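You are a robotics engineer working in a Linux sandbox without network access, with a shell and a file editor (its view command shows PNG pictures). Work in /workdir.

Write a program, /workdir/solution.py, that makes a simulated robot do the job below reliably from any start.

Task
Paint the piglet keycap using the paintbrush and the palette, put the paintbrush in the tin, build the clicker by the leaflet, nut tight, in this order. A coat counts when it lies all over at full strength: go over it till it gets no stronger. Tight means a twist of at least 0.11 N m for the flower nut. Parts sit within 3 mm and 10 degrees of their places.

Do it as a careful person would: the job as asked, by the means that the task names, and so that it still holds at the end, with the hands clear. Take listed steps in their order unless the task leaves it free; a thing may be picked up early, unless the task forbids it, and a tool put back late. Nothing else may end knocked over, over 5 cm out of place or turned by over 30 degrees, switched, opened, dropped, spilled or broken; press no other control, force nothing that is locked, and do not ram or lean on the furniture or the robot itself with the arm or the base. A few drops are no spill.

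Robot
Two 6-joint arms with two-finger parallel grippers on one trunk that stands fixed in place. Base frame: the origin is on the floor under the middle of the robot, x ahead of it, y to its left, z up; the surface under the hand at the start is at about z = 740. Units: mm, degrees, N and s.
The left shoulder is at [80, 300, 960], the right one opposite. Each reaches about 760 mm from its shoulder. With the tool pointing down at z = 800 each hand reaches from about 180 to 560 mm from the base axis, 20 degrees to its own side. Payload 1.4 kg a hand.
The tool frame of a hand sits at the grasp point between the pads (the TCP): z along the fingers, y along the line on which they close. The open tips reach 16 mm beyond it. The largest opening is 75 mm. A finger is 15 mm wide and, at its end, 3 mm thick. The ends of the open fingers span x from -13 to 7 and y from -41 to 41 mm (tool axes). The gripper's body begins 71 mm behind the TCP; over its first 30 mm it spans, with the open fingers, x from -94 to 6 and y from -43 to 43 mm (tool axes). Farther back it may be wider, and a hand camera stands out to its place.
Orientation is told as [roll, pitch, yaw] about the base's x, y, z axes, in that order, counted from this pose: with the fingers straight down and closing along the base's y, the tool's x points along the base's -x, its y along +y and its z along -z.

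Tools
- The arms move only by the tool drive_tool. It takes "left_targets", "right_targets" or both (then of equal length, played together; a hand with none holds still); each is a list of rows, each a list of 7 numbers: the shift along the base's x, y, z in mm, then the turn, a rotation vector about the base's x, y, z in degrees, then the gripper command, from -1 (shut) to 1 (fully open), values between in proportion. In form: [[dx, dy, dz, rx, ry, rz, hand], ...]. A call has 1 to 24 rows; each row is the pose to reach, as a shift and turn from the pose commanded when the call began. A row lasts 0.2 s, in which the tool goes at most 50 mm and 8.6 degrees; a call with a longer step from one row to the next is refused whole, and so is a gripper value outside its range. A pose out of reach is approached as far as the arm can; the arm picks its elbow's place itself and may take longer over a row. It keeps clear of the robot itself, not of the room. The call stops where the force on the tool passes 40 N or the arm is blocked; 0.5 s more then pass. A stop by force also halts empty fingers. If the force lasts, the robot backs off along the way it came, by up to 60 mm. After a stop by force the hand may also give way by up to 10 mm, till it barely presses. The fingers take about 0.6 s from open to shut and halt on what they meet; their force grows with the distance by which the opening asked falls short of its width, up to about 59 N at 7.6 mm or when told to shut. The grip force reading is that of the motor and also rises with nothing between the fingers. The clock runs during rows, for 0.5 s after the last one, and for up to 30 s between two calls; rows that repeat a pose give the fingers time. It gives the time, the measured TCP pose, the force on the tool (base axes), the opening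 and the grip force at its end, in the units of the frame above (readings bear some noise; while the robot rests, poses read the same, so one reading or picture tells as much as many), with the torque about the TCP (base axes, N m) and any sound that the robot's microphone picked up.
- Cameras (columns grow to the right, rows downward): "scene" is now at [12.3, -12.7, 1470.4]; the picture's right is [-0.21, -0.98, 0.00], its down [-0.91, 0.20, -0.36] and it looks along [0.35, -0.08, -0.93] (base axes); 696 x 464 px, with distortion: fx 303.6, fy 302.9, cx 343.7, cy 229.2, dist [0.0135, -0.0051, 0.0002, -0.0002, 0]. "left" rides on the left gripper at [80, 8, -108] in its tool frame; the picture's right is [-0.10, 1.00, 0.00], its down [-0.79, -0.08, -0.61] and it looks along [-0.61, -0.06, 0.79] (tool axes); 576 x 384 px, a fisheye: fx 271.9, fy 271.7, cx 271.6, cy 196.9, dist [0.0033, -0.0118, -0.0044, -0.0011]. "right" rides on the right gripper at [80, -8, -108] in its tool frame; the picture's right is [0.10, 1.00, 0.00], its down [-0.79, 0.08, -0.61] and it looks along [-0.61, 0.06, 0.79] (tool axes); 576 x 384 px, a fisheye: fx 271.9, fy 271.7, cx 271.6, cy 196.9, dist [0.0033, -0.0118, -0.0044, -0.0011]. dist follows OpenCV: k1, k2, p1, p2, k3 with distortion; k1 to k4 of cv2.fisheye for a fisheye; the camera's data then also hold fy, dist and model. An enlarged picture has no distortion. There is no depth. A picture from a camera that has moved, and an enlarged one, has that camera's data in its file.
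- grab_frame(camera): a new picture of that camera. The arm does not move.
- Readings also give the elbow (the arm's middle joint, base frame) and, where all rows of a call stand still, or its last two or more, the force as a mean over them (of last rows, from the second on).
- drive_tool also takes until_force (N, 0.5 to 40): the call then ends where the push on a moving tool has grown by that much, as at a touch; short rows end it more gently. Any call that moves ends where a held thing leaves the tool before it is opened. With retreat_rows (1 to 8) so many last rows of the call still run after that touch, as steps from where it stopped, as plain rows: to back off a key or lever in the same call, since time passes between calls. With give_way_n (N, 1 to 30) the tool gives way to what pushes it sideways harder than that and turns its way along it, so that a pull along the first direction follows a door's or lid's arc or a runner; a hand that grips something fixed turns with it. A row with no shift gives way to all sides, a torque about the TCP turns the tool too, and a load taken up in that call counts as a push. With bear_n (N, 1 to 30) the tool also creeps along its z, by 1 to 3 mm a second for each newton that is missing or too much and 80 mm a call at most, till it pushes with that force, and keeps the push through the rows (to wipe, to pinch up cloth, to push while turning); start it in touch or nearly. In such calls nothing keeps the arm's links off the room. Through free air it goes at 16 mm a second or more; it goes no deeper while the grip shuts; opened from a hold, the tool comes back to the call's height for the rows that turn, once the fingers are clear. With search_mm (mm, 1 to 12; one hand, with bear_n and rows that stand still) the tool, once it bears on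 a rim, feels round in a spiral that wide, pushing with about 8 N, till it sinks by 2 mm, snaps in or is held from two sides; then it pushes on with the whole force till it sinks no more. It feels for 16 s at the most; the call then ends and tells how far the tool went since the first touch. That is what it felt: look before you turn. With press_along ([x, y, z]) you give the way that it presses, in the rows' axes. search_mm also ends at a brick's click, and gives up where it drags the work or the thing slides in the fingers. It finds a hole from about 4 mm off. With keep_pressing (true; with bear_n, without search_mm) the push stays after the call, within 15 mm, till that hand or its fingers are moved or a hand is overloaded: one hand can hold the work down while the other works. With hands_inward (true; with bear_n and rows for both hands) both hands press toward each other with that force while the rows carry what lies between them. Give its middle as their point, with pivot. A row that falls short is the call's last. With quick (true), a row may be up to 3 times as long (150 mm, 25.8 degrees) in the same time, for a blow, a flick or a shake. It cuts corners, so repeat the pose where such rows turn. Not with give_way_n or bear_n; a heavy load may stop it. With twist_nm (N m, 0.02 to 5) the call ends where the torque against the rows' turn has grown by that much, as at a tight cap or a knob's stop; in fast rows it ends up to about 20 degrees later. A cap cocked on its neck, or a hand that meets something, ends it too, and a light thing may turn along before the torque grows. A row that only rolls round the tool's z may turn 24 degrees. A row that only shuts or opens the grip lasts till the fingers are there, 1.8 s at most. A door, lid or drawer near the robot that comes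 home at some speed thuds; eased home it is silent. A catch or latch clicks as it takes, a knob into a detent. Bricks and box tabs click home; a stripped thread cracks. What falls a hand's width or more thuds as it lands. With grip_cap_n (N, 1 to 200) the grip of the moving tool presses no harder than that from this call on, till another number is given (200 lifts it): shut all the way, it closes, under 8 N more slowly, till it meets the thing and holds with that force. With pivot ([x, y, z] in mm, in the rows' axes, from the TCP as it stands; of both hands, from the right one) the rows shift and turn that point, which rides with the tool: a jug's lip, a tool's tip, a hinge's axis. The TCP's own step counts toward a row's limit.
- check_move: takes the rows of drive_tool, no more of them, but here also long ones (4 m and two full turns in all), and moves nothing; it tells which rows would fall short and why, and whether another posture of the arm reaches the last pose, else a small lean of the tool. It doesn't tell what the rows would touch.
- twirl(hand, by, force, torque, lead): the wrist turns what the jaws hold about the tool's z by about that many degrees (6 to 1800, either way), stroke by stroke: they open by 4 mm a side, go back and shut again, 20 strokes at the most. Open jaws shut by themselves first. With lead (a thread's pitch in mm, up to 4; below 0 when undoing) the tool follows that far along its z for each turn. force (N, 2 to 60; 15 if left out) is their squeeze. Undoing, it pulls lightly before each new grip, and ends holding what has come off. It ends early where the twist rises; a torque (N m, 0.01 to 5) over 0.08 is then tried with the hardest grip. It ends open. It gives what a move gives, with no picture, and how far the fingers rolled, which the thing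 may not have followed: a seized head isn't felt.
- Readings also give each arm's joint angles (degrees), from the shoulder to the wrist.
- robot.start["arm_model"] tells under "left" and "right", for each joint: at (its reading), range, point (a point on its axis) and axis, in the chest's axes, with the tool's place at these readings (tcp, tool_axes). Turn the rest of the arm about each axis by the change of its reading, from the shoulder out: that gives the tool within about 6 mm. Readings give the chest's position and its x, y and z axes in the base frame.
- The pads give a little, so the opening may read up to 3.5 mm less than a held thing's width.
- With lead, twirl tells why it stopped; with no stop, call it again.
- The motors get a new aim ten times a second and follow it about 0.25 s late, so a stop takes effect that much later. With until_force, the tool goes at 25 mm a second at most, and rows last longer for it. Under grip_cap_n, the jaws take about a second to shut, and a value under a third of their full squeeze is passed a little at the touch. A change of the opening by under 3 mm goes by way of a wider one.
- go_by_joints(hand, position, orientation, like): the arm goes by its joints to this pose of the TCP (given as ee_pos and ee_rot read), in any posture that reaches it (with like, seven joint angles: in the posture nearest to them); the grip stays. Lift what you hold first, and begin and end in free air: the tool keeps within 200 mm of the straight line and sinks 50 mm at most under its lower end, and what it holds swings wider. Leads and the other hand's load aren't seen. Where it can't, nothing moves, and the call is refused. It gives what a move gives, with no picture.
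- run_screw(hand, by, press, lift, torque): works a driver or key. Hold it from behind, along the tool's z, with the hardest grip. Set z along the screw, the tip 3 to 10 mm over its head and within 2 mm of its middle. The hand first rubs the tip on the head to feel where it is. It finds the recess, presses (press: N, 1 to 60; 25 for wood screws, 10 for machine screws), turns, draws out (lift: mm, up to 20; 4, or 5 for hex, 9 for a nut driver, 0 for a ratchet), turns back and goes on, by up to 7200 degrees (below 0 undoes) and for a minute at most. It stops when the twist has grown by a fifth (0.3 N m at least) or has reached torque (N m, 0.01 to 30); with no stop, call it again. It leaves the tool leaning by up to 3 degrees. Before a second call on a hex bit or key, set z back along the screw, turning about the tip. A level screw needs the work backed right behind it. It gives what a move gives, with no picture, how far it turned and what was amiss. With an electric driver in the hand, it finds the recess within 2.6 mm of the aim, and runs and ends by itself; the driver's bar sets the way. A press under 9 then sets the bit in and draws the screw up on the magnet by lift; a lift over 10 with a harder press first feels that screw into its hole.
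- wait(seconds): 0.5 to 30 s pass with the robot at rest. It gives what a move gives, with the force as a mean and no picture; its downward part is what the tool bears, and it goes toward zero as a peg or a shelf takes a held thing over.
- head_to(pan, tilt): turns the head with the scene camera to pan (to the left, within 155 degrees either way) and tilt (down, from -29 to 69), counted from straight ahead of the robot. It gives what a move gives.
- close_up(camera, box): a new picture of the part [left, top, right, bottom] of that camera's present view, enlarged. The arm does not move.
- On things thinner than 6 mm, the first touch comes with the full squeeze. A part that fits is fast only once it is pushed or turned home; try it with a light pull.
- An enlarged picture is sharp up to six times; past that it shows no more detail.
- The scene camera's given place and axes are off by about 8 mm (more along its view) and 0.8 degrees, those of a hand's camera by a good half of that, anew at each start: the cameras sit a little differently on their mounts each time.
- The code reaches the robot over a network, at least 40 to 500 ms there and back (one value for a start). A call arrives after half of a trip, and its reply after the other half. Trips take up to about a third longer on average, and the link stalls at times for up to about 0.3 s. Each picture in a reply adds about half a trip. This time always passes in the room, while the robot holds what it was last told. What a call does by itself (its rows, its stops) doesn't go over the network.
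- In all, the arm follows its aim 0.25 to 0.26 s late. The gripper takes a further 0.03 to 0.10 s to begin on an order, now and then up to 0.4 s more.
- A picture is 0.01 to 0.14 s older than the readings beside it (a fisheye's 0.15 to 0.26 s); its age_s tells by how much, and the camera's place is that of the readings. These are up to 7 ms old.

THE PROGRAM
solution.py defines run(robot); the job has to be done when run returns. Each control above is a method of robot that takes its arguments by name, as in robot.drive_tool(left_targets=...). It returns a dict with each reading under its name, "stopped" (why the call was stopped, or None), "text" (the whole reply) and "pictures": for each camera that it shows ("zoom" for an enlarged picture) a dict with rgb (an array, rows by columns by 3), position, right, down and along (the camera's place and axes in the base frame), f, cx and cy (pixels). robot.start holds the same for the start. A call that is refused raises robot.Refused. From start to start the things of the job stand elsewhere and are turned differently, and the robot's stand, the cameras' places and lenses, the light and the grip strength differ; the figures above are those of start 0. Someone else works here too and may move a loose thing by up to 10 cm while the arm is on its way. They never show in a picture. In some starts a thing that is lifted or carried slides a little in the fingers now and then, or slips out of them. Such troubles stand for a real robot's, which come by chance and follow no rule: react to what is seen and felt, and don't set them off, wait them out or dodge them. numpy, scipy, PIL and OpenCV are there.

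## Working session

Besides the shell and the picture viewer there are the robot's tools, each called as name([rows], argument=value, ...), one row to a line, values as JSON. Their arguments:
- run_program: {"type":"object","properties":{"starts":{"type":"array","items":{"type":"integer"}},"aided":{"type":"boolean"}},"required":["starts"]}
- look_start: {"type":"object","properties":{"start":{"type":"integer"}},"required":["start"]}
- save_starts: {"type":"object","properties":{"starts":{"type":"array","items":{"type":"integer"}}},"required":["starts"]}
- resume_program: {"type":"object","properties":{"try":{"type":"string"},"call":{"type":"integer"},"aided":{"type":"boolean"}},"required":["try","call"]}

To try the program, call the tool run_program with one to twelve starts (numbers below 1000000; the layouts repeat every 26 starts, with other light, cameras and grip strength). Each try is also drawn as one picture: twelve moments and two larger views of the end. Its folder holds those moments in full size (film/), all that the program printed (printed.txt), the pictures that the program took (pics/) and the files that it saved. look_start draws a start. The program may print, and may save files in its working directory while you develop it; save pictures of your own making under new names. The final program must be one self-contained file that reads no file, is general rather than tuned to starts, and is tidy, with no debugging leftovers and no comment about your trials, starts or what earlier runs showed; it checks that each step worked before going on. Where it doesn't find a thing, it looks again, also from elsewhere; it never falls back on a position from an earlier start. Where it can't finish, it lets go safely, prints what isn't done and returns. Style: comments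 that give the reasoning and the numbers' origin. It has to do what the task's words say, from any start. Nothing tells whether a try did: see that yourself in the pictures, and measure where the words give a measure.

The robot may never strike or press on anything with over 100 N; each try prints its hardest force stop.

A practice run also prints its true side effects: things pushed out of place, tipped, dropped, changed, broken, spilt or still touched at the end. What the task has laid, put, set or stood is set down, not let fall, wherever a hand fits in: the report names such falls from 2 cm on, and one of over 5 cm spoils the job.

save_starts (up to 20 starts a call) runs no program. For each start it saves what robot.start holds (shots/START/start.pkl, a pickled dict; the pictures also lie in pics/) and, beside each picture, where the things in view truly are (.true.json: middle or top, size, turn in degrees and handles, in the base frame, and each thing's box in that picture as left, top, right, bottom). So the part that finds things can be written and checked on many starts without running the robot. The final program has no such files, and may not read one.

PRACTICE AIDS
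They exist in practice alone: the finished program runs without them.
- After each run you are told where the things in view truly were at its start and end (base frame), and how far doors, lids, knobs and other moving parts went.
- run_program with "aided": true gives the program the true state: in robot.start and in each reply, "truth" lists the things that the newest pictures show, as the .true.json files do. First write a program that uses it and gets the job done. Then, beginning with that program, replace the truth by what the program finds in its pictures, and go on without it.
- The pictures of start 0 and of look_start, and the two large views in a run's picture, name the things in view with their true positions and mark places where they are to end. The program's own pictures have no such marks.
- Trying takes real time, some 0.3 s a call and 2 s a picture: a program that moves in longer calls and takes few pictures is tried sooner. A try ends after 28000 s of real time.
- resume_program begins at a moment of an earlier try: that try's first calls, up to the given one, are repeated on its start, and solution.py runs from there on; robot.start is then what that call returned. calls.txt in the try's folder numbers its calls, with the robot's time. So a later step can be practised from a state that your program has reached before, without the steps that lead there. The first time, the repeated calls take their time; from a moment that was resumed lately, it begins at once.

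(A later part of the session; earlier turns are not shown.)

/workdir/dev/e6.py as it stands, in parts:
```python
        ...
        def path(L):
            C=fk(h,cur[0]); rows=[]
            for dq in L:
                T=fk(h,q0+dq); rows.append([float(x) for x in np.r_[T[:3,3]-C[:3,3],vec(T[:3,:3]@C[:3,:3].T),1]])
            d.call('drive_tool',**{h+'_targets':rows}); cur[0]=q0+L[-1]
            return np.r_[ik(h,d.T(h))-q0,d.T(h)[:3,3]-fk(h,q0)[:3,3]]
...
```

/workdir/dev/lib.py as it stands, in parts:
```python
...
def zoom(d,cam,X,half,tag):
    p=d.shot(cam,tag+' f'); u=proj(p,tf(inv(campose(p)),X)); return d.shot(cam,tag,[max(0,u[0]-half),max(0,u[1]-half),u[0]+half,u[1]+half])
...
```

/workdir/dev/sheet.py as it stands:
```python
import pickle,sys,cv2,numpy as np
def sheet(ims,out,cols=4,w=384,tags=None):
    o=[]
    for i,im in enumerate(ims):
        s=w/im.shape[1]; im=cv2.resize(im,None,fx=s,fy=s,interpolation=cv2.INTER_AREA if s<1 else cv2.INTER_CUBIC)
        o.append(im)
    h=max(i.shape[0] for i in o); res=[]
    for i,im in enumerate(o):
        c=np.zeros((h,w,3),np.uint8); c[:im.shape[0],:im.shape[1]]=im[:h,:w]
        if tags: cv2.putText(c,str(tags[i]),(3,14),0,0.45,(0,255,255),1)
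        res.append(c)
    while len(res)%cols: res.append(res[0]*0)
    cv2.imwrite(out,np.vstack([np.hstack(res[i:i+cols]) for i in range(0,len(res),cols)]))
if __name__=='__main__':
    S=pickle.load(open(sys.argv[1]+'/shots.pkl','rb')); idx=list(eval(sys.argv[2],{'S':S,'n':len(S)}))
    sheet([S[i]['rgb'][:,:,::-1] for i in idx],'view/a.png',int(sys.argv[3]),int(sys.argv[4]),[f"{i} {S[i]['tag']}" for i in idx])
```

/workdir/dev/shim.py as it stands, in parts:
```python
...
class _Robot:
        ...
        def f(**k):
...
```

```bash
cd /workdir && cat dev/build.py dev/shim.py dev/xlib.py dev/x6b.py dev/x5b.py dev/x2.py dev/d.py dev/u5.py dev/u6.py dev/v.py
```

```text
"""python3 dev/build.py [experiment.py [keep.pkl]] | final | dev"""
import sys,glob,re,base64
src=''.join(open(f).read() for f in sorted(glob.glob('/workdir/src/p*.py')))
try: src=src.replace('HEADER\n',open('/workdir/src/header.txt').read())
except FileNotFoundError: pass
a=sys.argv[1:]
if a and a[0]=='final':
    src=''.join(l for l in src.splitlines(True) if not l.rstrip().endswith('#D'))
else:
    src+=open('/workdir/dev/shim.py').read()
    if a and a[0]=='dev': src+='KEEP_SIGHTS=False\n'
    elif a and a[0]!='full': src+=open(a[0]).read()
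    if len(a)>1: src+='\nBLOB=%r\n'%base64.b64encode(open(a[1],'rb').read()).decode()
compile(src,'solution.py','exec')
open('/workdir/solution.py','w').write(src); print(len(src.splitlines()),'lines')

# ---- dev shim ----
import os, pickle, time, traceback, base64
np.set_printoptions(precision=2, suppress=True, linewidth=220)
_TN={'base':'clicker base','cover':'clicker cover','nut':'flower nut','brush':'paintbrush','tin':'tin','palette':'palette',**{a:a+' keycap' for a in CAPS}}
class _G: out=None; n=0; calls=0; truth={}; clock=0; sights=[]
def _w(*a):
    if _G.out is None: _G.out=open('log.txt','w'); os.makedirs('dbg',exist_ok=True)
    print(f'[{_G.calls} {_G.clock:.0f}]',*[(f'{x:.2f}' if isinstance(x,float) else x) for x in a],file=_G.out,flush=True)
def _draw(fit):
    v=fit.view; im=np.ascontiguousarray(np.clip(v.rgb,0,255).astype(np.uint8)[:,:,::-1])
    if hasattr(fit,'debug'):
        P,E,m=fit.debug
        for u,r in zip(v.project(apply(fit.pose,P)),m):
            cv2.circle(im,(int(u[0]*16),int(u[1]*16)),16,(0,255,0) if abs(r)<1.2 else (255,0,255),-1,cv2.LINE_AA,4)
    return im
def _log(self,*a,fit=None,sight=None,view=None,image=None):
    tag=''
    if fit is not None or view is not None or image is not None:
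        _w.__call__ if _G.out else _w('start')
        _G.n+=1; tag=f'#{_G.n}'
        im=_draw(fit) if fit is not None else np.clip(view.rgb if view is not None else image,0,255).astype(np.uint8)[:,:,::-1]
        cv2.imwrite(f'dbg/{_G.n:03d}_'+'_'.join(str(x).replace(' ','') for x in a[:3] if isinstance(x,(str,int)))[:30]+'.jpg',im,[1,93])
        v=fit.view if fit is not None else view
        if v is not None: _G.sights.append(dict(n=_G.n,a=a[:3],view={k:x for k,x in v.__dict__.items() if k!='rgb'},rgb=np.clip(v.rgb,0,255).astype(np.uint8),pose=None if fit is None else fit.pose,cov=None if fit is None else fit.covariance,
            cams={e:self.camera(e) for e in ('left','right','scene')},loads=dict(self.loads),widths={s:self.width(s) for s in SIDE},mounts={s:self.mount(s) for s in SIDE},places={n:self.place(n) for n in self.lifts},truth=dict(_G.truth)))
    _w(*a,tag)
Senses.log=_log
class _Robot:
    def __init__(s,robot): s._r=robot; s.start=robot.start; s.Refused=robot.Refused; s._note(robot.start)
    def _note(s,r):
        for t in r.get('truth',[]) or []:
            if 'centre' in t: _G.truth[t['name']]=t
        if 'clock' in r: _G.clock=r['clock']
    def __getattr__(s,name):
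        def f(**k):
            r=getattr(s._r,name)(**k); _G.calls+=1; s._note(r)
            if name not in('grab_frame','close_up'):
                hs=[h for h in SIDE if h+'_targets' in k or k.get('hand')==h]
                opts={a:b for a,b in k.items() if not a.endswith('_targets')}
                for h in hs:
                    rows=k.get(h+'_targets',[[0]])
                    _w('   >',name[:5],h[0],len(rows),np.round(rows[-1],1).tolist(),opts or '','=>',r[h+'_ee_pos'],r[h+'_ee_rot'],'F',r[h+'_force'],'T',r[h+'_ft_torque'],'w',r[h+'_grip_width'],r[h+'_finger_force'],r['stopped'] or '')
                extra=[l for l in r['text'].split('\n') if l and not l.startswith(('clock','left_','right_','chest','head pan'))]
                if extra and (opts or name!='drive_tool' or r['stopped'] or 'sound' in r['text'] or 'hear' in r['text']): _w('   text:',' | '.join(extra)[:600])
            return r
        return f
def _truth(job,*names):
    for n in names or job.lifts:
        t=_G.truth.get(_TN.get(n,n))
        if t: _w('  truth',n,t['centre'],t.get('yaw'),t.get('tilt'),t.get('foot_top_z'),'| est',job.state[n] if n in job.lifts else '')
def _keep(job,tag):
    d={k:v for k,v in job.__dict__.items() if k not in('robot','reading')}
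    def plain(x):
        if isinstance(x,(Estimate,View,Kind,Shape)): return ('@',type(x).__name__,{k:plain(v) for k,v in x.__dict__.items() if k!='rgb'})
        if isinstance(x,dict): return {k:plain(v) for k,v in x.items()}
        return x
    d['kinds']={k:v for k,v in d['kinds'].items() if KINDS.get(k) is not v}
    pickle.dump(plain(d),open(f'keep_{tag}.pkl','wb')); _w('KEEP',tag,'call',_G.calls)
def _restore(cls,robot,blob):
    def rich(x):
        if isinstance(x,tuple) and len(x)==3 and isinstance(x[0],str) and x[0]=='@':
            o=object.__new__(globals()[x[1]]); o.__dict__.update({k:rich(v) for k,v in x[2].items()}); return o
        if isinstance(x,dict): return {k:rich(v) for k,v in x.items()}
        return x
    job=object.__new__(cls); job.__dict__.update(rich(pickle.loads(base64.b64decode(blob)))); job.kinds={**KINDS,**job.kinds}
    job.robot=robot; job.reading=robot.start
    if 'left_ee_pos' not in job.reading: job.call('wait',seconds=0.5)
    return job
_real_run=globals().get('run')
def run(robot):
    r=_Robot(robot); t=time.time()
    try:
        (globals().get('experiment') or _real_run)(r)
    except Exception:
        _w(traceback.format_exc()); print(traceback.format_exc()[-600:])
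    finally:
        _w('END real',time.time()-t)
        if KEEP_SIGHTS: pickle.dump(_G.sights,open('sights.pkl','wb'))
KEEP_SIGHTS=True
def tryit(f,*a):
    for i in range(3):
        try: return f(*a)
        except Trouble as e: _w('TROUBLE',e)
def brush_at(tip,az,inc): return at(*tip)@rz(az)@ry(inc)@at(-BRUSH_TIP,0,-BRUSH_RADIUS)
def snap(job,eye,pt,half,tag):
    v=job.picture(eye,apply(inv(job.camera(eye)),np.array(pt)+np.array([[0,0,0],[1,1,1.]])),half); job.log(tag,view=v); return v
def capplan(job,eye,tag,name='piglet'):
    g=inv(job.camera(eye))@job.place(name); v=job.picture(eye,apply(g,KINDS[name].corners()),10)
    f=Fit(v,BLANK_CAP,g,(4,4,2,1,1,8),4); im,_=v.plan(f.pose@up(13.5),(18,18),.1); job.log(tag,f.share,gap(g,f.pose),image=np.rot90(im)); job.log(tag+'v',view=v)
def brush_at(tip,az,inc,roll=0): return at(*tip)@rz(az)@ry(inc)@rx(roll)@at(-BRUSH_TIP,0,-BRUSH_RADIUS)
def tip(job,S='right'): return apply(job.load_pose(S),(BRUSH_TIP,0,BRUSH_RADIUS))
EASEL=at(315,45,908)@turn((-16.5,-10.5,47))
def dip(job,z=2):
    S='right'; room=job.room(S,None,('palette',))
    pool=apply(job.place('palette'),(POOL_X,0,0))
    az=max((room.ease(*[job.carrying(S,brush_at(pool+(0,0,h),az,50)) for h in(5,40)]),az) for az in range(0,360,10))[1]
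    job.travel(S,job.carrying(S,brush_at(pool+(0,0,35),az,50))); job.look_at(S,'palette'); pool=apply(job.place('palette'),(POOL_X,0,0))
    job.settle(S,job.carrying(S,brush_at(pool+(0,0,20),az,50)),1.5)
    job.move(S,job.carrying(S,brush_at(pool+(0,0,z),az,50)),4); _w('tip',tip(job))
    job.drive(S,[np.r_[5*np.sin(a),5*np.cos(a)-5,0,0,0,0] for a in np.linspace(0,4*np.pi,13)])
    job.shift(S,np.r_[0,0,45,0,0,0]); job.log('dipped',view=job.picture(S,apply(job.loads[S][1],[(70,0,4),(100,0,4)])))
def easel(job):
    """cap frame (turned as the grasp) as the right camera sees it"""
    g=inv(job.camera('right'))@job.load_pose('left'); v=job.picture('right',apply(g,KINDS['piglet'].corners()),14)
    sc=job.screens('right')+[apply(inv(job.camera('right'))@job.tool('left'),s) for s in finger_solids(29)]
    f=max((Fit(v,KINDS['piglet'].shape,g@at(x,y,0),(6,6,6,2,2,2),4,sc) for x in(-4,0,4) for y in(-4,0,4)),key=lambda f:f.count)
    job.log('easel',f.share,f.count,gap(g,f.pose),fit=f)
    return job.camera('right')@f.pose@rz(job.spin)
def face(job,tag):
    g=job.loads['left'][1]; v=job.picture('left',apply(g,KINDS['piglet'].corners()),6); job.log(tag,view=v)
def experiment(robot):
    job=_restore(Hands,robot,BLOB); S='right'
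    def E(): return job.load_pose('left')@rz(job.spin)
    def rel(): _w('TIP',apply(inv(E()),tip(job))-(0,0,13.5),'LF',job.reading['left_force'],job.reading['left_ft_torque'],job.reading['left_ee_pos'])
    o=[0,50,111]
    def to(x,y,z,step=4): return job.move(S,job.carrying(S,E()@brush_at((x,y,13.5+z),*o)),step)
    E0=E(); n=E0[:3,2]
    def line(d,**k):
        job.drive(S,[np.r_[E0[:3,:3]@(np.array(d)*k),0,0,0] for k in (.2,.4,.6,.8,1,1,1)],**k); rel()
    def off(): job.shift(S,np.r_[n*25-E0[:3,0]*15,0,0,0]); face(job,'F')
    B=dict(bear_n=3,press_along=[float(x) for x in -n])
    room=job.room(S,None,(),('brush',job.hold(S)))
    pts=apply(job.hold(S),[(x,0,4.4) for x in range(-100,50,15)]); room.hand=np.vstack([HAND_BALLS,finger_balls(8),np.c_[pts,np.full(len(pts),4)]])
    q0=job.joints(S); c=[]
    for inc in (80,75,70,65,60):
        for az in range(-90,91,15):
            for roll in range(0,360,15):
                T=job.carrying(S,E0@brush_at((-9,0,16),az,inc,roll)); e=room.ease(T)
                if e>0: c.append((inc,round(e),az,roll,round(norm(inverse(S,T)-q0))))
        if c: break
    c.sort(key=lambda a:a[4]/10-a[1]); _w(c[:10]); inc,e,az,roll,_=c[0]; o[:]=az,inc,roll
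    job.shift(S,np.r_[-E0[:3,0]*40,0,0,0]); job.travel(S,job.carrying(S,E0@brush_at((-50,0,30),*o))); to(-10,0,12,8); job.log('scene',view=job.picture('scene',apply(inv(job.camera('scene')),[EASEL[:3,3]]),130)); to(-10,0,2); rel(); face(job,'F')
    line((0,6,-2)); line((0,-14,0)); face(job,'F'); line((0,14,0)); off()
    to(-10,0,4); line((0,0,0),**B); line((0,8,0),**B); line((0,-16,0),**B); face(job,'F'); line((0,14,0),**B); off()
def experiment(robot):
    job=_restore(Hands,robot,BLOB); S='right'
    def take():
        room=job.room('left',47,('piglet',),alone=True); P=job.place('piglet')
        e=[(room.ease(P@rz(y)@grasp_pose(4,7,0,30,2),up(45)@P@rz(y)@grasp_pose(4,7,0,30,2)),y) for y in(0,90,180,270)]; _w(e); job.spin=max(e)[1]
        job.pick('left','piglet',rz(job.spin)@grasp_pose(4,7,0,30,2))
    tryit(take)
    job.pick(S,'brush',GRIPS['brush'][2][0][1],) if 0 else None
    job.shift('left',np.r_[0,0,60,0,0,0]); job.pick(S,'brush',GRIPS['brush'][2][0][1]); job.shift(S,np.r_[0,0,25,0,0,0])
    dip(job)
    job.travel('left',job.carrying('left',EASEL@rz(-job.spin))); job.settle('left',job.carrying('left',EASEL@rz(-job.spin)),2)
    job.travel(S,job.carrying(S,EASEL@brush_at((-25,0,45),0,50,111)))
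    E=easel(job); face(job,'F'); job.log('left',view=job.picture('left'));job.log('right',view=job.picture('right')); job.log('scene',view=job.picture('scene',apply(inv(job.camera('scene')),[EASEL[:3,3]]),130))
    _keep(job,'easel')
def experiment(robot):
    job=Hands(robot); rng=np.random.default_rng(0); out=[]
    def rows(side,deltas):
        R=job.read(side); q=inverse(side,R)
        job.drive(side,[shift_between(R,forward(side,q+d)) for d in deltas])
    for side,G in (('left',at(380,60,830)@rz(0)@DOWN),('left',at(440,-20,830)@rz(0)@DOWN),('right',at(300,-200,830)@rz(20)@DOWN)):
        job.move(side,G,35); job.move(side,G,35); qg=inverse(side,G)
        upq=inverse(side,up(10)@G)-qg; _w('posture',qg,upq)
        sg=np.where(abs(upq)>1e-3,np.sign(upq),1)
        for name in ('swing4','swing8','dither','lift'):
            for rep in range(3):
                job.shift(side,np.r_[rng.normal(0,6,3),rng.normal(0,1,3)])
                errs=[]
                for it in range(3):
                    c=qg-inverse(side,job.read(side)); b=sg*np.maximum(abs(upq),1.2)
                    if name=='swing4': D=[c+b*k for k in (1,1,.75,.5,.25,0,0,0)]
                    if name=='swing8': D=[c+b*k for k in (1,1,.8,.6,.45,.3,.2,.1,.05,0,0,0)]
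                    if name=='dither': D=[c+sg*k for k in (.9,.9,-.75,-.75,.6,.6,-.45,-.45,.3,.3,-.15,-.15,0,0)]
                    if name=='lift': D=[c+upq*k for k in (1,1,.75,.5,.25,0,0,0)]
                    rows(side,D); errs.append(shift_between(G,job.read(side)))
                a=job.read(side); job.shift(side,np.r_[0,0,-12,0,0,0],3.01); dd=shift_between(a,job.read(side))
                _w('RES',side,name,*[e[:3] for e in errs],'rot',errs[-1][3:],'descent',dd)
        job.move(side,at(330,400*SIDE[side],900)@DOWN,35)
"""python3 dev/d.py RUN 'n,n,n-m' cols width : sheet of dbg pictures"""
import sys,glob,cv2,os
sys.path.insert(0,'/workdir/dev')
from sheet import sheet
run=glob.glob('/workdir/runs/'+sys.argv[1]+'*')[0]; fs=[]
for p in sys.argv[2].split(','):
    if p[0].isdigit():
        a,*b=p.split('-')
        for n in range(int(a),int(b[0] if b else a)+1): fs+=glob.glob(f'{run}/dbg/{n:03d}_*')
    else: fs+=sorted(glob.glob(f'{run}/dbg/*{p}*'))
sheet([cv2.imread(f) for f in fs],'/workdir/view/a.png',int(sys.argv[3]),int(sys.argv[4]),[os.path.basename(f)[:-4] for f in fs])
from v import *
def load(run):
    S=pickle.load(open(glob.glob('/workdir/runs/'+run+'*')[0]+'/sights.pkl','rb'))
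    for s in S:
        v=object.__new__(View); v.__dict__.update(s['view']); v.rgb=s['rgb'].astype(np.float32); s['v']=v
    return {s['n']:s for s in S}
if __name__=='__main__':
    S=load('013'); ims=[]
    for n in (27,30,33,43,39,9):
        s=S[n]; f=Fit(s['v'],Shape().add_rim(rounded(126,72,6,2),10,(.5,.3,0)),s['pose'],(5,5,5,4,4,4),3); print(n,f.share,gap(s['pose'],f.pose))
        im,_=s['v'].plan(f.pose@up(10),(70,45),.2); im=np.ascontiguousarray(np.clip(im,0,255).astype(np.uint8)[:,:,::-1].transpose(1,0,2))
        for x in range(-60,61,10): cv2.line(im,(int((x+70)*5),0),(int((x+70)*5),450),(0,255,255) if x==0 else (0,160,160),1)
        for y in range(-40,41,10): cv2.line(im,(0,int((y+45)*5)),(700,int((y+45)*5)),(0,255,255) if y==0 else (0,160,160),1)
        ims.append(im)
    sheet(ims[:4],'view/a.png',2,700)
from u5 import *
a=load('019')[12]['rgb'].astype(np.float32); S=load(sys.argv[1]); ims=[]
def R(im): im=cv2.GaussianBlur(im,(0,0),2); return np.log((im[...,0]+1)/(im[...,1]+1))
for n in map(int,sys.argv[2:]):
    b=S[n]['rgb'].astype(np.float32); d=R(b)-R(a); print(np.percentile(d[150:450,170:470],[5,50,95]), b[330,320],a[330,320])
    ims+=[b[:,:,::-1].astype(np.uint8),cv2.applyColorMap(np.clip(128+d*1500,0,255).astype(np.uint8),cv2.COLORMAP_TURBO)]
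sheet(ims,'view/a.png',4,400)
import sys,glob,pickle,time,os
sys.path.insert(0,'/workdir/dev')
from sheet import sheet
for f in sorted(glob.glob('/workdir/src/p*.py')): exec(compile(open(f).read(),f,'exec'))
np.set_printoptions(precision=2,suppress=True,linewidth=200)
TN={'base':'clicker base','cover':'clicker cover','nut':'flower nut','brush':'paintbrush','tin':'tin','palette':'palette','leaflet':'leaflet',**{a:a+' keycap' for a in CAPS}}
def tpose(truth,n):
    t=truth[TN[n]]; T=on_table(*t['centre'][:2],t['yaw']+(90 if n in('brush','leaflet') else 0))
    return T@at(-96,0,0) if n=='leaflet' else T
def draw(fit,sc=1):
    v=fit.view; im=cv2.resize(np.clip(v.rgb,0,255).astype(np.uint8)[:,:,::-1],None,fx=sc,fy=sc,interpolation=cv2.INTER_CUBIC)
    if hasattr(fit,'debug'):
        P,E,m=fit.debug
        for u,r in zip(v.project(apply(fit.pose,P)),m):
            cv2.circle(im,(int(((u[0]+.5)*sc-.5)*16),int(((u[1]+.5)*sc-.5)*16)),14,(0,255,0) if abs(r)<1 else (255,0,255),-1,cv2.LINE_AA,4)
    return im
def fitdims(V,mk,d,free,spread,its=5,reach=1.0):
    d=dict(d)
    for it in range(its):
        A=np.eye(len(free))*.3;B=np.zeros(len(free)); sh=mk(d); alt=[mk({**d,k:d[k]+.02}) for k in free]; out=[]
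        for v in V:
            f=Fit(v[0],sh,v[1],spread,reach,v[2] if len(v)>2 else ()); out.append(f)
            if not hasattr(f,'debug'): continue
            v[1]=f.pose; P,E,m=f.debug; allp=sh.points(); idx=[np.abs(allp-p).sum(1).argmin() for p in P]
            dr=sh.directions[np.array(idx)//12]; u=v[0].project(apply(f.pose,P)); al=unit(v[0].project(apply(f.pose,P+.05*dr))-u); n=np.c_[-al[:,1],al[:,0]]
            r,J=f.misses(P,n,E); K=np.array([(f.misses(a.points()[idx],n,E)[0]-r)/.02 if len(a.points())==len(allp) else 0*r for a in alt]).T
            s=max(.3,1.5*np.median(abs(r))); w=1/(s*s+r*r)*min(1,30/len(r))
            JJ=J.T@(J*w[:,None])+np.diag(1/np.square(spread)); JK=J.T@(K*w[:,None])
            A+=K.T@(K*w[:,None])-JK.T@np.linalg.solve(JJ,JK); B+=K.T@(w*r)-JK.T@np.linalg.solve(JJ,J.T@(w*r))
        for k,x in zip(free,-np.linalg.solve(A,B)): d[k]+=float(np.clip(x,-1.5,1.5))
    print({k:round(v,2) for k,v in d.items()},np.round([f.share for f in out],2)); return d,out
```

```bash
cd /workdir && ls runs/022_start25 runs/022_start25/film runs/019_start25 && cat shots/25/pics/*scene*.true.json 2>/dev/null | head -80; ls shots/25 shots/25/pics; tail -30 runs/022_start25/log.txt | cut -c1-260
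```

```text
runs/019_start25:
calls.txt
dbg
film
film.png
keep_easel.pkl
log.txt
pics
printed.txt
sights.pkl
solution.py

runs/022_start25:
calls.txt
dbg
film
film.png
log.txt
pics
printed.txt
sights.pkl
solution.py

runs/022_start25/film:
00_125s.png
01_125s.png
02_132s.png
03_132s.png
04_132s.png
05_141s.png
06_141s.png
07_149s.png
08_149s.png
09_149s.png
10_155s.png
11_155s.png
{"time_s": 0.0, "things": [{"name": "paintbrush", "centre": [385.0, -336.0, 762.0], "size": [9.0, 9.0, 200.0], "yaw": 28.0, "tilt": 90, "foot_top_z": [757.0, 768.0], "box": [411, 197, 465, 237]}, {"name": "piglet keycap", "centre": [383.0, 106.0, 747.0], "size": [29.0, 29.0, 14.0], "yaw": -23.0, "tilt": 0, "foot_top_z": [740.0, 754.0], "box": [264, 238, 278, 251]}, {"name": "palette", "centre": [410.0, -93.0, 745.0], "size": [126.0, 72.0, 10.0], "yaw": -26.0, "tilt": 0, "foot_top_z": [740.0, 750.0], "box": [327, 202, 365, 249]}, {"name": "tin", "top": [267.0, -255.0, 744.0], "size": [242.0, 62.0], "yaw": -94.0}, {"name": "clicker base", "centre": [306.0, 28.0, 759.0], "size": [215.0, 48.0, 38.0], "yaw": -169.0, "tilt": 0, "foot_top_z": [740.0, 778.0], "box": [284, 228, 328, 311]}, {"name": "clicker cover", "centre": [473.0, 226.0, 744.0], "size": [211.0, 44.0, 9.0], "yaw": -80.0, "tilt": 0, "foot_top_z": [740.0, 749.0], "box": [181, 204, 264, 241]}, {"name": "flower nut", "centre": [343.0, 368.0, 747.0], "size": [27.0, 27.0, 14.0], "yaw": -42.0, "tilt": 0, "foot_top_z": [740.0, 754.0], "box": [155, 270, 168, 282]}, {"name": "hen keycap", "centre": [350.0, 240.0, 747.0], "size": [29.0, 29.0, 14.0], "yaw": 10.0, "tilt": 0, "foot_top_z": [740.0, 754.0], "box": [210, 258, 224, 272]}, {"name": "cow keycap", "centre": [361.0, 183.0, 747.0], "size": [29.0, 29.0, 14.0], "yaw": -88.0, "tilt": 0, "foot_top_z":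 [740.0, 754.0], "box": [233, 250, 247, 264]}, {"name": "panda keycap", "centre": [299.0, 140.0, 747.0], "size": [29.0, 29.0, 14.0], "yaw": 128.0, "tilt": 0, "foot_top_z": [740.0, 754.0], "box": [251, 270, 268, 286]}, {"name": "brush rest", "centre": [387.0, -340.0, 752.0], "size": [110.0, 40.0, 24.0], "yaw": -62.0, "tilt": 0, "foot_top_z": [740.0, 764.0], "box": [418, 201, 458, 236]}, {"name": "tin", "centre": [267.0, -255.0, 749.0], "size": [250.0, 70.0, 18.0], "yaw": -94.0, "tilt": 0, "foot_top_z": [740.0, 758.0], "box": [369, 246, 474, 283]}, {"name": "first switch stem", "centre": [383.0, 42.0, 774.0], "moves": "slides", "axis": [0.0, 0.0, -1.0], "now": -0.0, "shut_open": [0.0, 3.0]}, {"name": "second switch stem", "centre": [345.0, 35.0, 774.0], "moves": "slides", "axis": [0.0, 0.0, -1.0], "now": -0.0, "shut_open": [0.0, 3.0]}, {"name": "third switch stem", "centre": [308.0, 28.0, 774.0], "moves": "slides", "axis": [0.0, 0.0, -1.0], "now": -0.0, "shut_open": [0.0, 3.0]}, {"name": "fourth switch stem", "centre": [271.0, 21.0, 774.0], "moves": "slides", "axis": [0.0, 0.0, -1.0], "now": -0.0, "shut_open": [0.0, 3.0]}]}shots/25:
pics
start.pkl

shots/25/pics:
000_left.json
000_left.png
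000_left.true.json
000_right.json
000_right.png
000_right.true.json
000_scene.json
000_scene.png
000_scene.true.json
[4 132] scene #1
[5 134]    > drive r 5 [4.6, -1.0, -8.5, 0.3, -0.6, 0.0, -1.0]  => [272.1, 25.4, 1019.3] [-48.8, -58.2, 154.5] F [-0.7, 1.0, 0.2] T [-0.06, 0.03, 0.01] w 7.70 56.10 
[5 134] TIP [-7.61 -0.18  4.44] LF [0.3, 0.3, 0.0] [0.01, -0.01, -0.02] [320.5, 58.8, 929.8]
[6 134] F #2
[7 137]    > drive r 7 [-3.6, 3.5, -3.8, 0.0, 0.0, 0.0, -1.0]  => [270.3, 28.1, 1017.6] [-49.5, -58.1, 155.3] F [0.1, -0.6, 0.5] T [-0.02, 0.04, 0.02] w 7.70 55.50 
[7 137] TIP [-6.16  3.4   4.13] LF [0.5, 0.1, -0.2] [0.01, 0.01, 0.0] [320.5, 58.8, 929.7]
[8 139]    > drive r 7 [9.7, -9.0, 4.5, 0.0, 0.0, 0.0, -1.0]  => [277.1, 20.4, 1020.0] [-49.0, -58.4, 155.1] F [-2.0, -0.5, 0.2] T [0.02, -0.01, 0.02] w 7.70 56.30 
[8 139] TIP [-7.99 -6.4   3.13] LF [-0.1, 0.1, -0.9] [0.03, -0.03, 0.0] [320.5, 58.8, 929.7]
[9 139] F #3
[10 141]    > drive r 7 [-9.7, 9.0, -4.5, 0.0, 0.0, 0.0, -1.0]  => [271.6, 29.3, 1017.2] [-49.9, -58.0, 155.8] F [0.9, 0.7, 0.3] T [0.01, -0.01, 0.02] w 7.70 55.50 
[10 141] TIP [-4.38  3.23  4.13] LF [0.1, 0.0, -0.6] [0.03, 0.0, -0.04] [320.7, 59.1, 929.3]
[11 142]    > drive r 4 [-16.9, -6.6, 22.8, 0.0, 0.0, 0.0, -1.0]  => [253.2, 21.3, 1034.8] [-48.3, -58.3, 154.4] F [0.6, 0.2, -1.0] T [0.03, -0.07, 0.03] w 7.70 55.80 
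[12 142] F #4
[13 145]    > drive r 9 [17.9, 2.8, -16.5, 0.0, -0.0, 0.0, -1.0]  => [269.1, 23.0, 1019.6] [-47.6, -58.4, 153.5] F [-0.6, -0.2, -0.3] T [-0.02, 0.0, -0.03] w 7.70 56.40 
[14 147]    > drive r 7 [0.0, 0.0, 0.0, 0.0, 0.0, 0.0, -1.0] {'bear_n': 3, 'press_along': [0.2745186063307042, -0.18026163646412924, -0.9445344235111397]} => [273.0, 23.6, 1015.7] [-51.0, -58.3, 157.1] F [-1.3, 0.9, 2.8] T [-0.05, 0.08, -0.07] w 7.70 55.80 
[14 147]    text: right joints allow a turn about the tool's z of: [180.0, -50.0]
[14 147] TIP [-8.   -0.81  3.21] LF [0.0, 0.5, 0.3] [0.02, 0.04, -0.01] [321.1, 60.1, 927.9]
[15 149]    > drive r 7 [-5.5, 5.2, -2.6, 0.0, 0.0, 0.0, -1.0] {'bear_n': 3, 'press_along': [0.2745186063307042, -0.18026163646412924, -0.9445344235111397]} => [271.3, 27.7, 1011.0] [-53.0, -57.7, 159.0] F [0.1, -0.6, 2.6] T [-0.03, 0.07, 0.01] w 7.70 56.10 
[15 149]    text: right joints allow a turn about the tool's z of: [180.0, -60.0]
[15 149] TIP [-6.68  3.04  3.64] LF [-0.1, -1.1, -0.8] [0.1, -0.03, 0.01] [322.7, 62.0, 925.0]
[16 151]    > drive r 7 [11.1, -10.3, 5.2, 0.0, 0.0, 0.0, -1.0] {'bear_n': 3, 'press_along': [0.2745186063307042, -0.18026163646412924, -0.9445344235111397]} => [279.5, 20.6, 1008.0] [-56.4, -58.2, 164.3] F [-3.3, 0.9, 4.3] T [0.12, 0.07, 0.05] w 7.70 55.50 
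[16 151]    text: right joints allow a turn about the tool's z of: [190.0, -50.0]
[16 151] TIP [-6.31  0.15  0.68] LF [0.2, -1.4, -0.9] [0.02, -0.01, -0.01] [326.4, 61.3, 924.7]
[17 151] F #5
[18 153]    > drive r 7 [-9.7, 9.0, -4.5, 0.0, 0.0, 0.0, -1.0] {'bear_n': 3, 'press_along': [0.2745186063307042, -0.18026163646412924, -0.9445344235111397]} => [277.7, 27.3, 1003.2] [-57.3, -57.3, 164.2] F [0.2, -1.1, 3.5] T [0.1, 0.01, 0.05] w 7.70 55.70 
[18 153]    text: right joints allow a turn about the tool's z of: [180.0, -50.0]
[18 153] TIP [-5.57  3.26  2.06] LF [0.6, 0.4, -0.9] [0.17, -0.11, 0.08] [328.6, 65.1, 920.6]
[19 155]    > drive r 4 [-16.9, -6.6, 22.8, 0.0, 0.0, 0.0, -1.0]  => [262.4, 16.2, 1006.4] [-50.2, -58.1, 156.3] F [2.0, 0.1, 1.3] T [0.08, -0.04, 0.04] w 7.70 56.30 
[20 155] F #6
[20 155] END real 28.01
```

```bash
cd /workdir && python3 dev/d.py 022 '1-6' 3 560; cat runs/022_start25/printed.txt; ls start0/pics
```

```text
000_left.json
000_left.png
000_right.json
000_right.png
000_scene.json
000_scene.png
```

View /workdir/view/a.png

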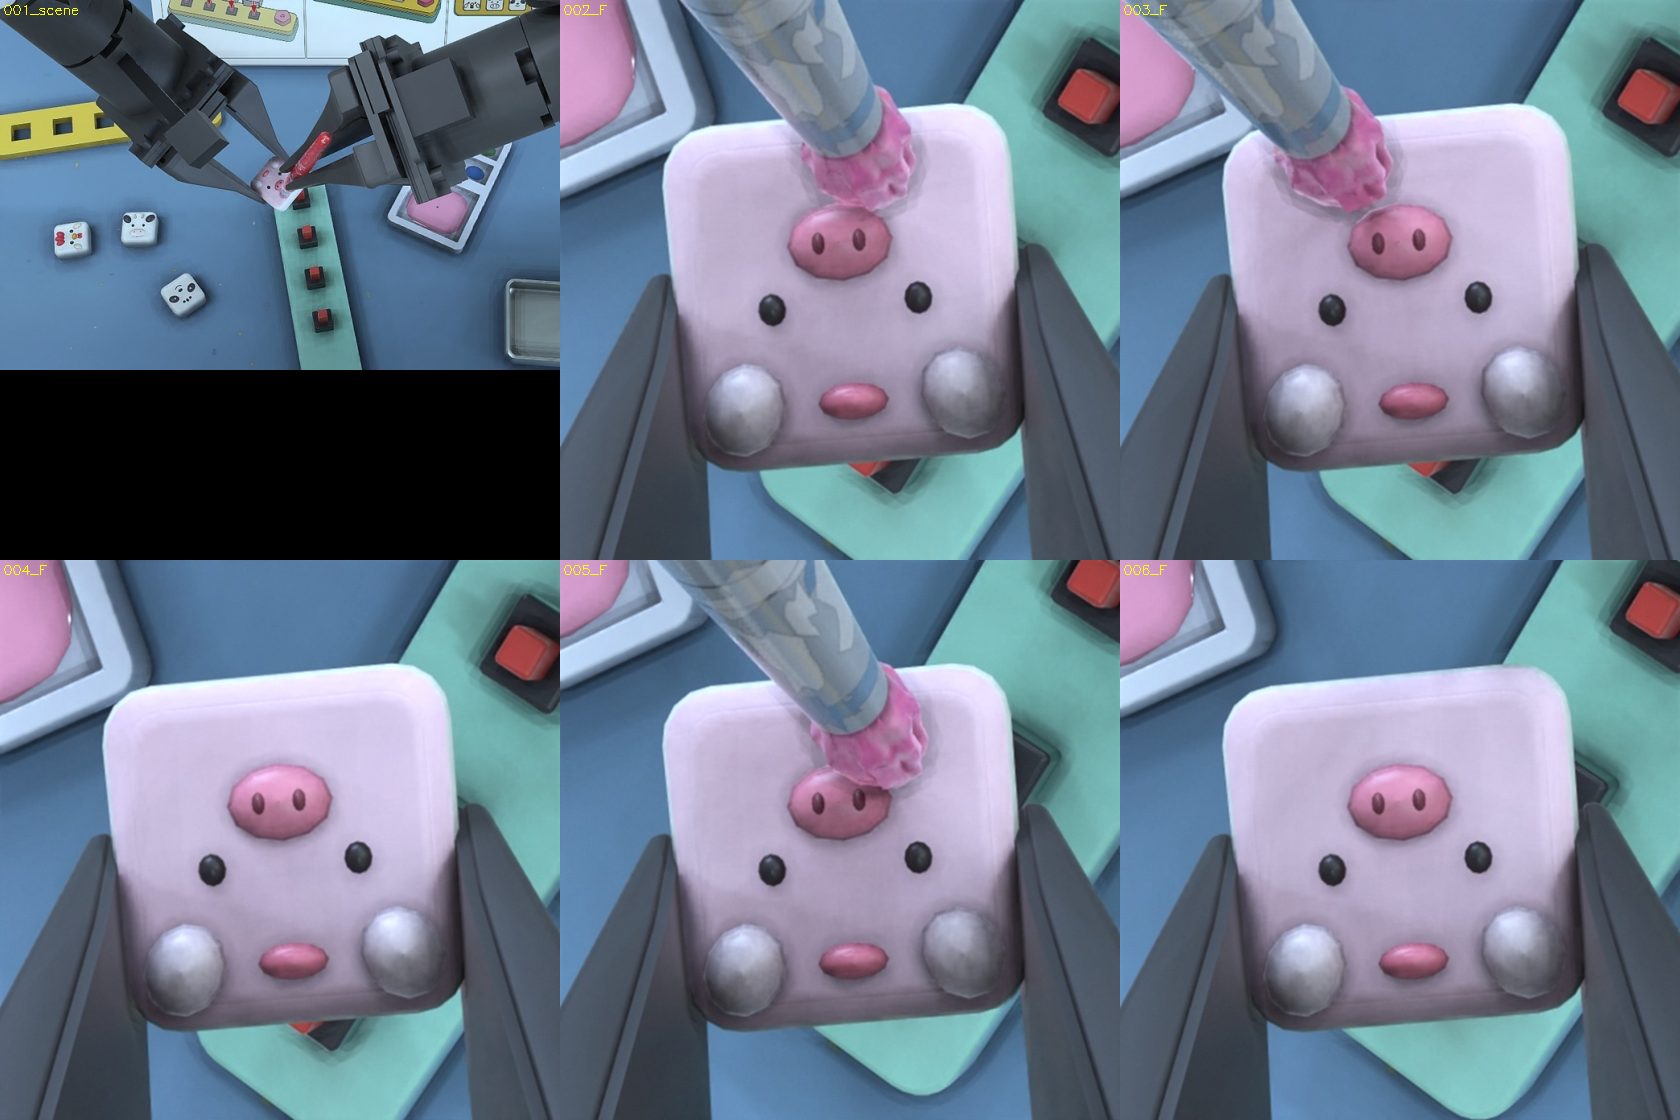

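View /workdir/start0/pics/000_scene.png

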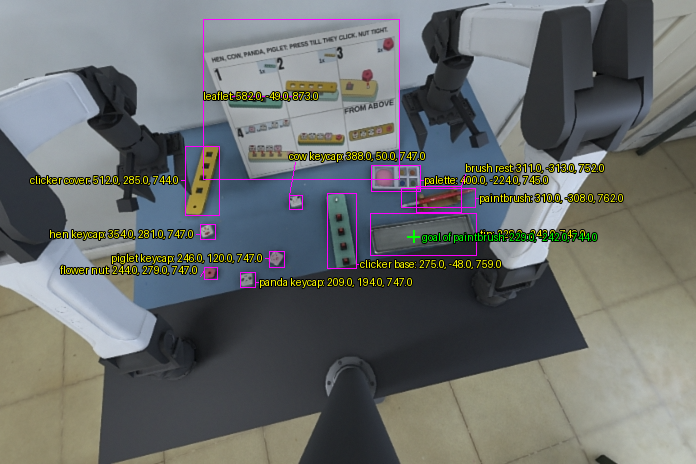

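```bash
cd /workdir && grep -v "see \|route" runs/019_start25/log.txt | cut -c1-210 | tail -42; ls runs/019_start25/dbg runs/018_start25/dbg runs/017_start25/dbg runs/016_start25/dbg; ls runs/00*/pics | head -50
```

```text
[3 66]    > drive l 3 [0.5, -0.8, -2.9, -0.5, 0.2, 0.2, 0.3]  => [390.4, 117.3, 808.2] [1.7, 29.8, 69.6] F [0.1, -0.6, 0.3] T [0.03, 0.02, -0.04] w 47.10 0.00 
[5 68]    > drive l 5 [-2.0, -2.0, -28.2, -0.4, 0.3, -0.2, 0.3]  => [388.8, 115.3, 779.9] [2.0, 30.5, 69.7] F [-0.1, -0.2, 0.3] T [-0.01, 0.04, -0.03] w 47.10 0.10 
[7 70]    > drive l 7 [-0.7, -0.4, -0.0, 0.2, -0.0, -0.1, 0.3]  => [388.0, 114.9, 779.5] [1.9, 30.4, 69.6] F [0.5, 0.2, 0.3] T [0.01, 0.0, 0.0] w 47.10 0.10 
[8 73]    > drive l 8 [-0.2, -0.1, -20.7, 0.2, 0.1, -0.2, 0.3]  => [386.1, 115.0, 758.2] [2.7, 30.6, 69.8] F [-0.9, 0.5, 0.8] T [-0.01, 0.03, -0.01] w 47.10 0.10 
[8 73] at grasp left piglet [ 0.09  1.66  0.74 -0.51  0.36 -0.23] 
[9 74]    > drive l 2 [0.0, 0.0, 0.0, 0.0, 0.0, 0.0, -1.0]  => [387.6, 114.2, 757.9] [2.2, 30.5, 69.6] F [1.3, 0.4, 0.4] T [0.02, 0.02, -0.04] w 28.20 55.40 
[10 74] in hand left piglet 0.97 150 [-0.02 -0.16 -0.21  0.1   0.3  -0.05] [0.09 0.05 0.09 0.29 0.41 0.1 ] [ -0.44   0.02 -20.84  23.83 -23.35 -87.71] #3
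[11 76]    > drive l 5 [0.0, 0.0, 18.0, 0.0, 0.0, 0.0, -1.0]  => [386.1, 115.0, 772.3] [2.6, 30.5, 69.9] F [1.3, 0.8, -0.7] T [-0.03, -0.03, 0.01] w 28.20 56.30 
[12 76] in hand left piglet 0.92 141 [ 0.01 -0.   -0.   -0.01 -0.12  0.01] [0.08 0.05 0.09 0.29 0.39 0.1 ] [ -0.44   0.01 -20.84  23.72 -23.44 -87.74] #4
[13 78]    > drive l 6 [0.0, 0.0, 60.0, 0.0, 0.0, 0.0, -1.0]  => [384.6, 115.2, 831.7] [3.0, 30.6, 70.0] F [0.0, -0.3, -0.3] T [-0.03, -0.02, 0.03] w 28.20 56.10 
[14 82]    > drive l 15 [-96.3, 414.0, 99.3, 24.0, -18.2, -21.1, -1.0]  => [289.7, 525.9, 931.6] [-0.6, 1.1, 47.4] F [-0.2, -0.8, -0.5] T [-0.03, -0.06, 0.0] w 28.20 55.90 
[15 83]    > drive r 2 [0.0, 0.0, 0.0, 0.0, 0.0, 0.0, -0.3]  => [295.4, -529.6, 929.7] [1.9, -1.9, -46.5] F [0.3, -1.6, -0.3] T [0.0, -0.04, 0.0] w 27.60 0.10 
[16 85]    > drive r 9 [86.0, 200.3, -108.7, 25.0, 16.4, -16.1, -0.3]  => [380.7, -328.9, 822.8] [3.4, 27.6, -62.4] F [-4.0, 1.9, 0.4] T [-0.02, 0.01, 0.02] w 27.60 0.10 
[17 86]    > drive r 3 [0.7, -0.4, -1.8, 0.1, 0.4, -0.1, -0.3]  => [381.5, -329.3, 820.5] [3.2, 27.8, -62.6] F [-0.9, 0.0, 1.9] T [-0.02, 0.05, -0.01] w 27.60 0.10 
[19 89]    > drive r 6 [-3.8, -1.8, -35.1, 0.1, 0.4, 0.3, -0.3]  => [378.6, -330.7, 787.4] [2.9, 28.3, -62.8] F [-0.3, 0.3, 1.1] T [-0.03, 0.05, -0.05] w 27.60 0.00 
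[21 91]    > drive r 7 [-1.0, -1.4, -2.2, -0.2, -0.1, 0.0, -0.3]  => [377.4, -331.6, 784.1] [2.7, 28.3, -62.7] F [-2.4, 1.0, 0.1] T [-0.01, -0.06, 0.03] w 27.60 0.00 
[22 93]    > drive r 6 [0.3, -0.6, -13.8, -0.1, -0.3, -0.2, -0.3]  => [378.4, -333.0, 770.7] [3.2, 27.9, -62.6] F [0.2, -0.1, 0.5] T [-0.01, 0.0, -0.03] w 27.60 0.20 
[22 93] at grasp right brush [-0.76  0.29 -0.85 -0.18 -0.16 -0.12] 
[23 94]    > drive r 2 [0.0, 0.0, 0.0, 0.0, 0.0, 0.0, -1.0]  => [378.1, -332.7, 770.2] [3.0, 28.0, -62.7] F [-1.5, 1.4, 0.7] T [-0.03, -0.05, -0.03] w 7.70 56.10 
[24 94] in hand right brush 0.88 60 [ 1.53  0.44  0.55 -0.12 -0.94 -0.09] [0.25 0.27 1.57 2.96 2.   0.19] [  9.81  -0.44  -5.45 -42.1   -0.22 174.95] #7
[25 96]    > drive r 5 [0.0, 0.0, 18.0, 0.0, 0.0, 0.0, -1.0]  => [376.3, -331.8, 783.4] [2.5, 28.4, -62.9] F [-0.3, 0.2, -1.3] T [0.0, -0.04, 0.02] w 7.70 55.90 
[26 96] in hand right brush 0.90 61 [-0.01 -0.03  0.06 -0.07 -0.26  0.06] [0.25 0.27 1.58 2.96 1.99 0.19] [   9.8    -0.41   -5.39   41.71    0.3  -175.09] #8
[27 98]    > drive r 4 [0.0, 0.0, 25.0, 0.0, 0.0, 0.0, -1.0]  => [376.3, -331.4, 808.4] [2.5, 28.5, -62.9] F [0.3, -0.4, -0.8] T [0.02, -0.03, 0.01] w 7.70 56.00 
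[28 102]    > drive r 20 [44.4, 289.5, 43.3, -13.0, -59.5, 94.1, -1.0]  => [420.4, -43.9, 851.9] [2.3, -24.9, 39.7] F [-0.7, -0.5, -0.5] T [0.01, 0.02, -0.03] w 7.70 56.10 
[30 105]    > drive r 7 [1.4, 4.2, -15.2, 0.1, -0.6, -0.3, -1.0]  => [423.5, -38.9, 842.4] [1.9, -26.2, 39.7] F [0.3, -0.4, 3.3] T [-0.02, 0.07, 0.08] w 7.70 56.40 
[31 107]    > drive r 7 [-1.7, -0.8, -5.7, -0.4, 0.7, -0.1, -1.0]  => [422.0, -39.3, 837.8] [1.9, -25.6, 39.7] F [0.4, 1.0, 1.4] T [0.0, 0.01, -0.01] w 7.70 56.10 
[32 109]    > drive r 7 [-0.2, -0.4, -19.1, -0.0, 0.2, -0.1, -1.0]  => [422.4, -39.4, 824.7] [1.9, -25.7, 39.7] F [0.5, 0.2, 5.6] T [-0.3, 0.37, -0.03] w 7.70 56.30 
[32 109] tip [379.06 -82.71 747.71]
[33 112]    > drive r 13 [-0.0, 0.0, 0.0, 0.0, 0.0, 0.0, -1.0]  => [422.8, -39.9, 824.8] [2.1, -26.1, 39.4] F [-3.9, -2.8, 2.3] T [-0.1, 0.16, -0.02] w 7.70 56.10 
[34 114]    > drive r 5 [0.0, 0.0, 45.0, 0.0, 0.0, 0.0, -1.0]  => [420.3, -40.5, 856.8] [2.2, -24.8, 39.5] F [-1.2, 0.0, -0.8] T [0.02, -0.01, -0.01] w 7.70 56.40 
[35 114] dipped #10
[36 118]    > drive l 17 [30.9, -468.0, -6.1, -31.1, 5.6, -1.9, -1.0]  => [322.6, 60.7, 926.5] [-19.3, 26.2, 40.6] F [1.0, -0.5, -0.3] T [0.01, -0.01, 0.02] w 28.20 55.80 
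[37 120]    > drive l 7 [-1.5, -1.9, 0.1, -0.5, 0.3, 0.3, -1.0]  => [321.1, 58.9, 930.0] [-19.6, 26.6, 41.0] F [-3.6, 0.7, 0.5] T [0.06, 0.05, 0.02] w 28.20 56.20 
[38 125]    > drive r 22 [-244.7, -4.5, 161.9, 30.8, -58.2, 90.6, -1.0]  => [178.6, -45.2, 1022.3] [-65.7, -35.8, 177.0] F [0.9, 0.3, 0.8] T [0.0, -0.01, -0.05] w 7.70 56.60 
[39 127]    > drive r 4 [51.3, 47.0, 0.8, 0.0, 0.0, 0.0, -1.0]  => [226.3, 0.9, 1020.2] [-65.6, -36.0, 177.4] F [-0.2, -1.6, -0.1] T [-0.04, 0.03, 0.01] w 7.70 56.50 
[40 127] easel 0.00 0 [-4. -4.  0.  0.  0.  0.] #11
[41 127] F #12
[42 127] left #13
[43 127] right #14
[44 127] scene #15
[44 127] KEEP easel call 44
[44 127] END real 53.58
runs/016_start25/dbg:
001_see_right_brush.jpg
002_see_right_brush.jpg
003_inhand_right_brush.jpg
004_inhand_right_brush.jpg
005_inhand_right_brush.jpg
006_see_right_palette.jpg
007_dip.jpg
008_dipped.jpg
009_see_right_piglet.jpg
010_over.jpg
011_notthere_left_piglet.jpg
012_left.jpg
013_side.jpg

runs/017_start25/dbg:
001_see_right_piglet.jpg
002_L.jpg
003_R.jpg
004_L.jpg
005_R.jpg
006_L.jpg
007_R.jpg
008_L.jpg
009_R.jpg
010_L.jpg
011_R.jpg
012_L.jpg
013_R.jpg
014_L.jpg
015_R.jpg
016_L.jpg
017_R.jpg

runs/018_start25/dbg:
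001_notthere_right_piglet.jpg
002_P.jpg
003_Pv.jpg
004_notthere_right_piglet.jpg
005_P.jpg
006_Pv.jpg
007_notthere_right_piglet.jpg
008_P.jpg
009_Pv.jpg
010_notthere_right_piglet.jpg
011_P.jpg
012_Pv.jpg

runs/019_start25/dbg:
001_see_left_piglet.jpg
002_see_left_piglet.jpg
003_inhand_left_piglet.jpg
004_inhand_left_piglet.jpg
005_see_right_brush.jpg
006_see_right_brush.jpg
007_inhand_right_brush.jpg
008_inhand_right_brush.jpg
009_see_right_palette.jpg
010_dipped.jpg
011_easel_0.jpg
012_F.jpg
013_left.jpg
014_right.jpg
015_scene.jpg
runs/003_start3/pics:
000_left.json
000_left.png
000_right.json
000_right.png
000_scene.json
000_scene.png
001_zoom.json
001_zoom.png
002_zoom.json
002_zoom.png
003_zoom.json
003_zoom.png
004_zoom.json
004_zoom.png
005_zoom.json
005_zoom.png
006_zoom.json
006_zoom.png
007_zoom.json
007_zoom.png
008_zoom.json
008_zoom.png
009_zoom.json
009_zoom.png
010_zoom.json
010_zoom.png

runs/004_start3/pics:
000_left.json
000_left.png
000_right.json
000_right.png
000_scene.json
000_scene.png
039_left.json
039_left.png
040_zoom.json
040_zoom.png

runs/005_start20/pics:
000_left.json
000_left.png
000_right.json
000_right.png
000_scene.json
000_scene.png
003_left.json
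003_left.png
004_zoom.json
```

```bash
cd /workdir && python3 - <<'E'
import sys,cv2,glob
sys.path.insert(0,'dev')
from sheet import sheet
fs=glob.glob('runs/016*/dbg/00[578]*')+glob.glob('runs/016*/dbg/01[03]*')+glob.glob('runs/019*/dbg/010*')+glob.glob('runs/019*/dbg/003*')+glob.glob('runs/017*/dbg/01[46]*')
sheet([cv2.imread(f) for f in sorted(fs)],'view/a.png',3,560,[f[5:8]+f.split('/')[-1] for f in sorted(fs)])
fs=sorted(glob.glob('runs/003*/pics/*zoom.png'))
sheet([cv2.imread(f) for f in fs],'view/b.png',4,420,[f.split('/')[-1] for f in fs])
E
```

```text
(no output)
```

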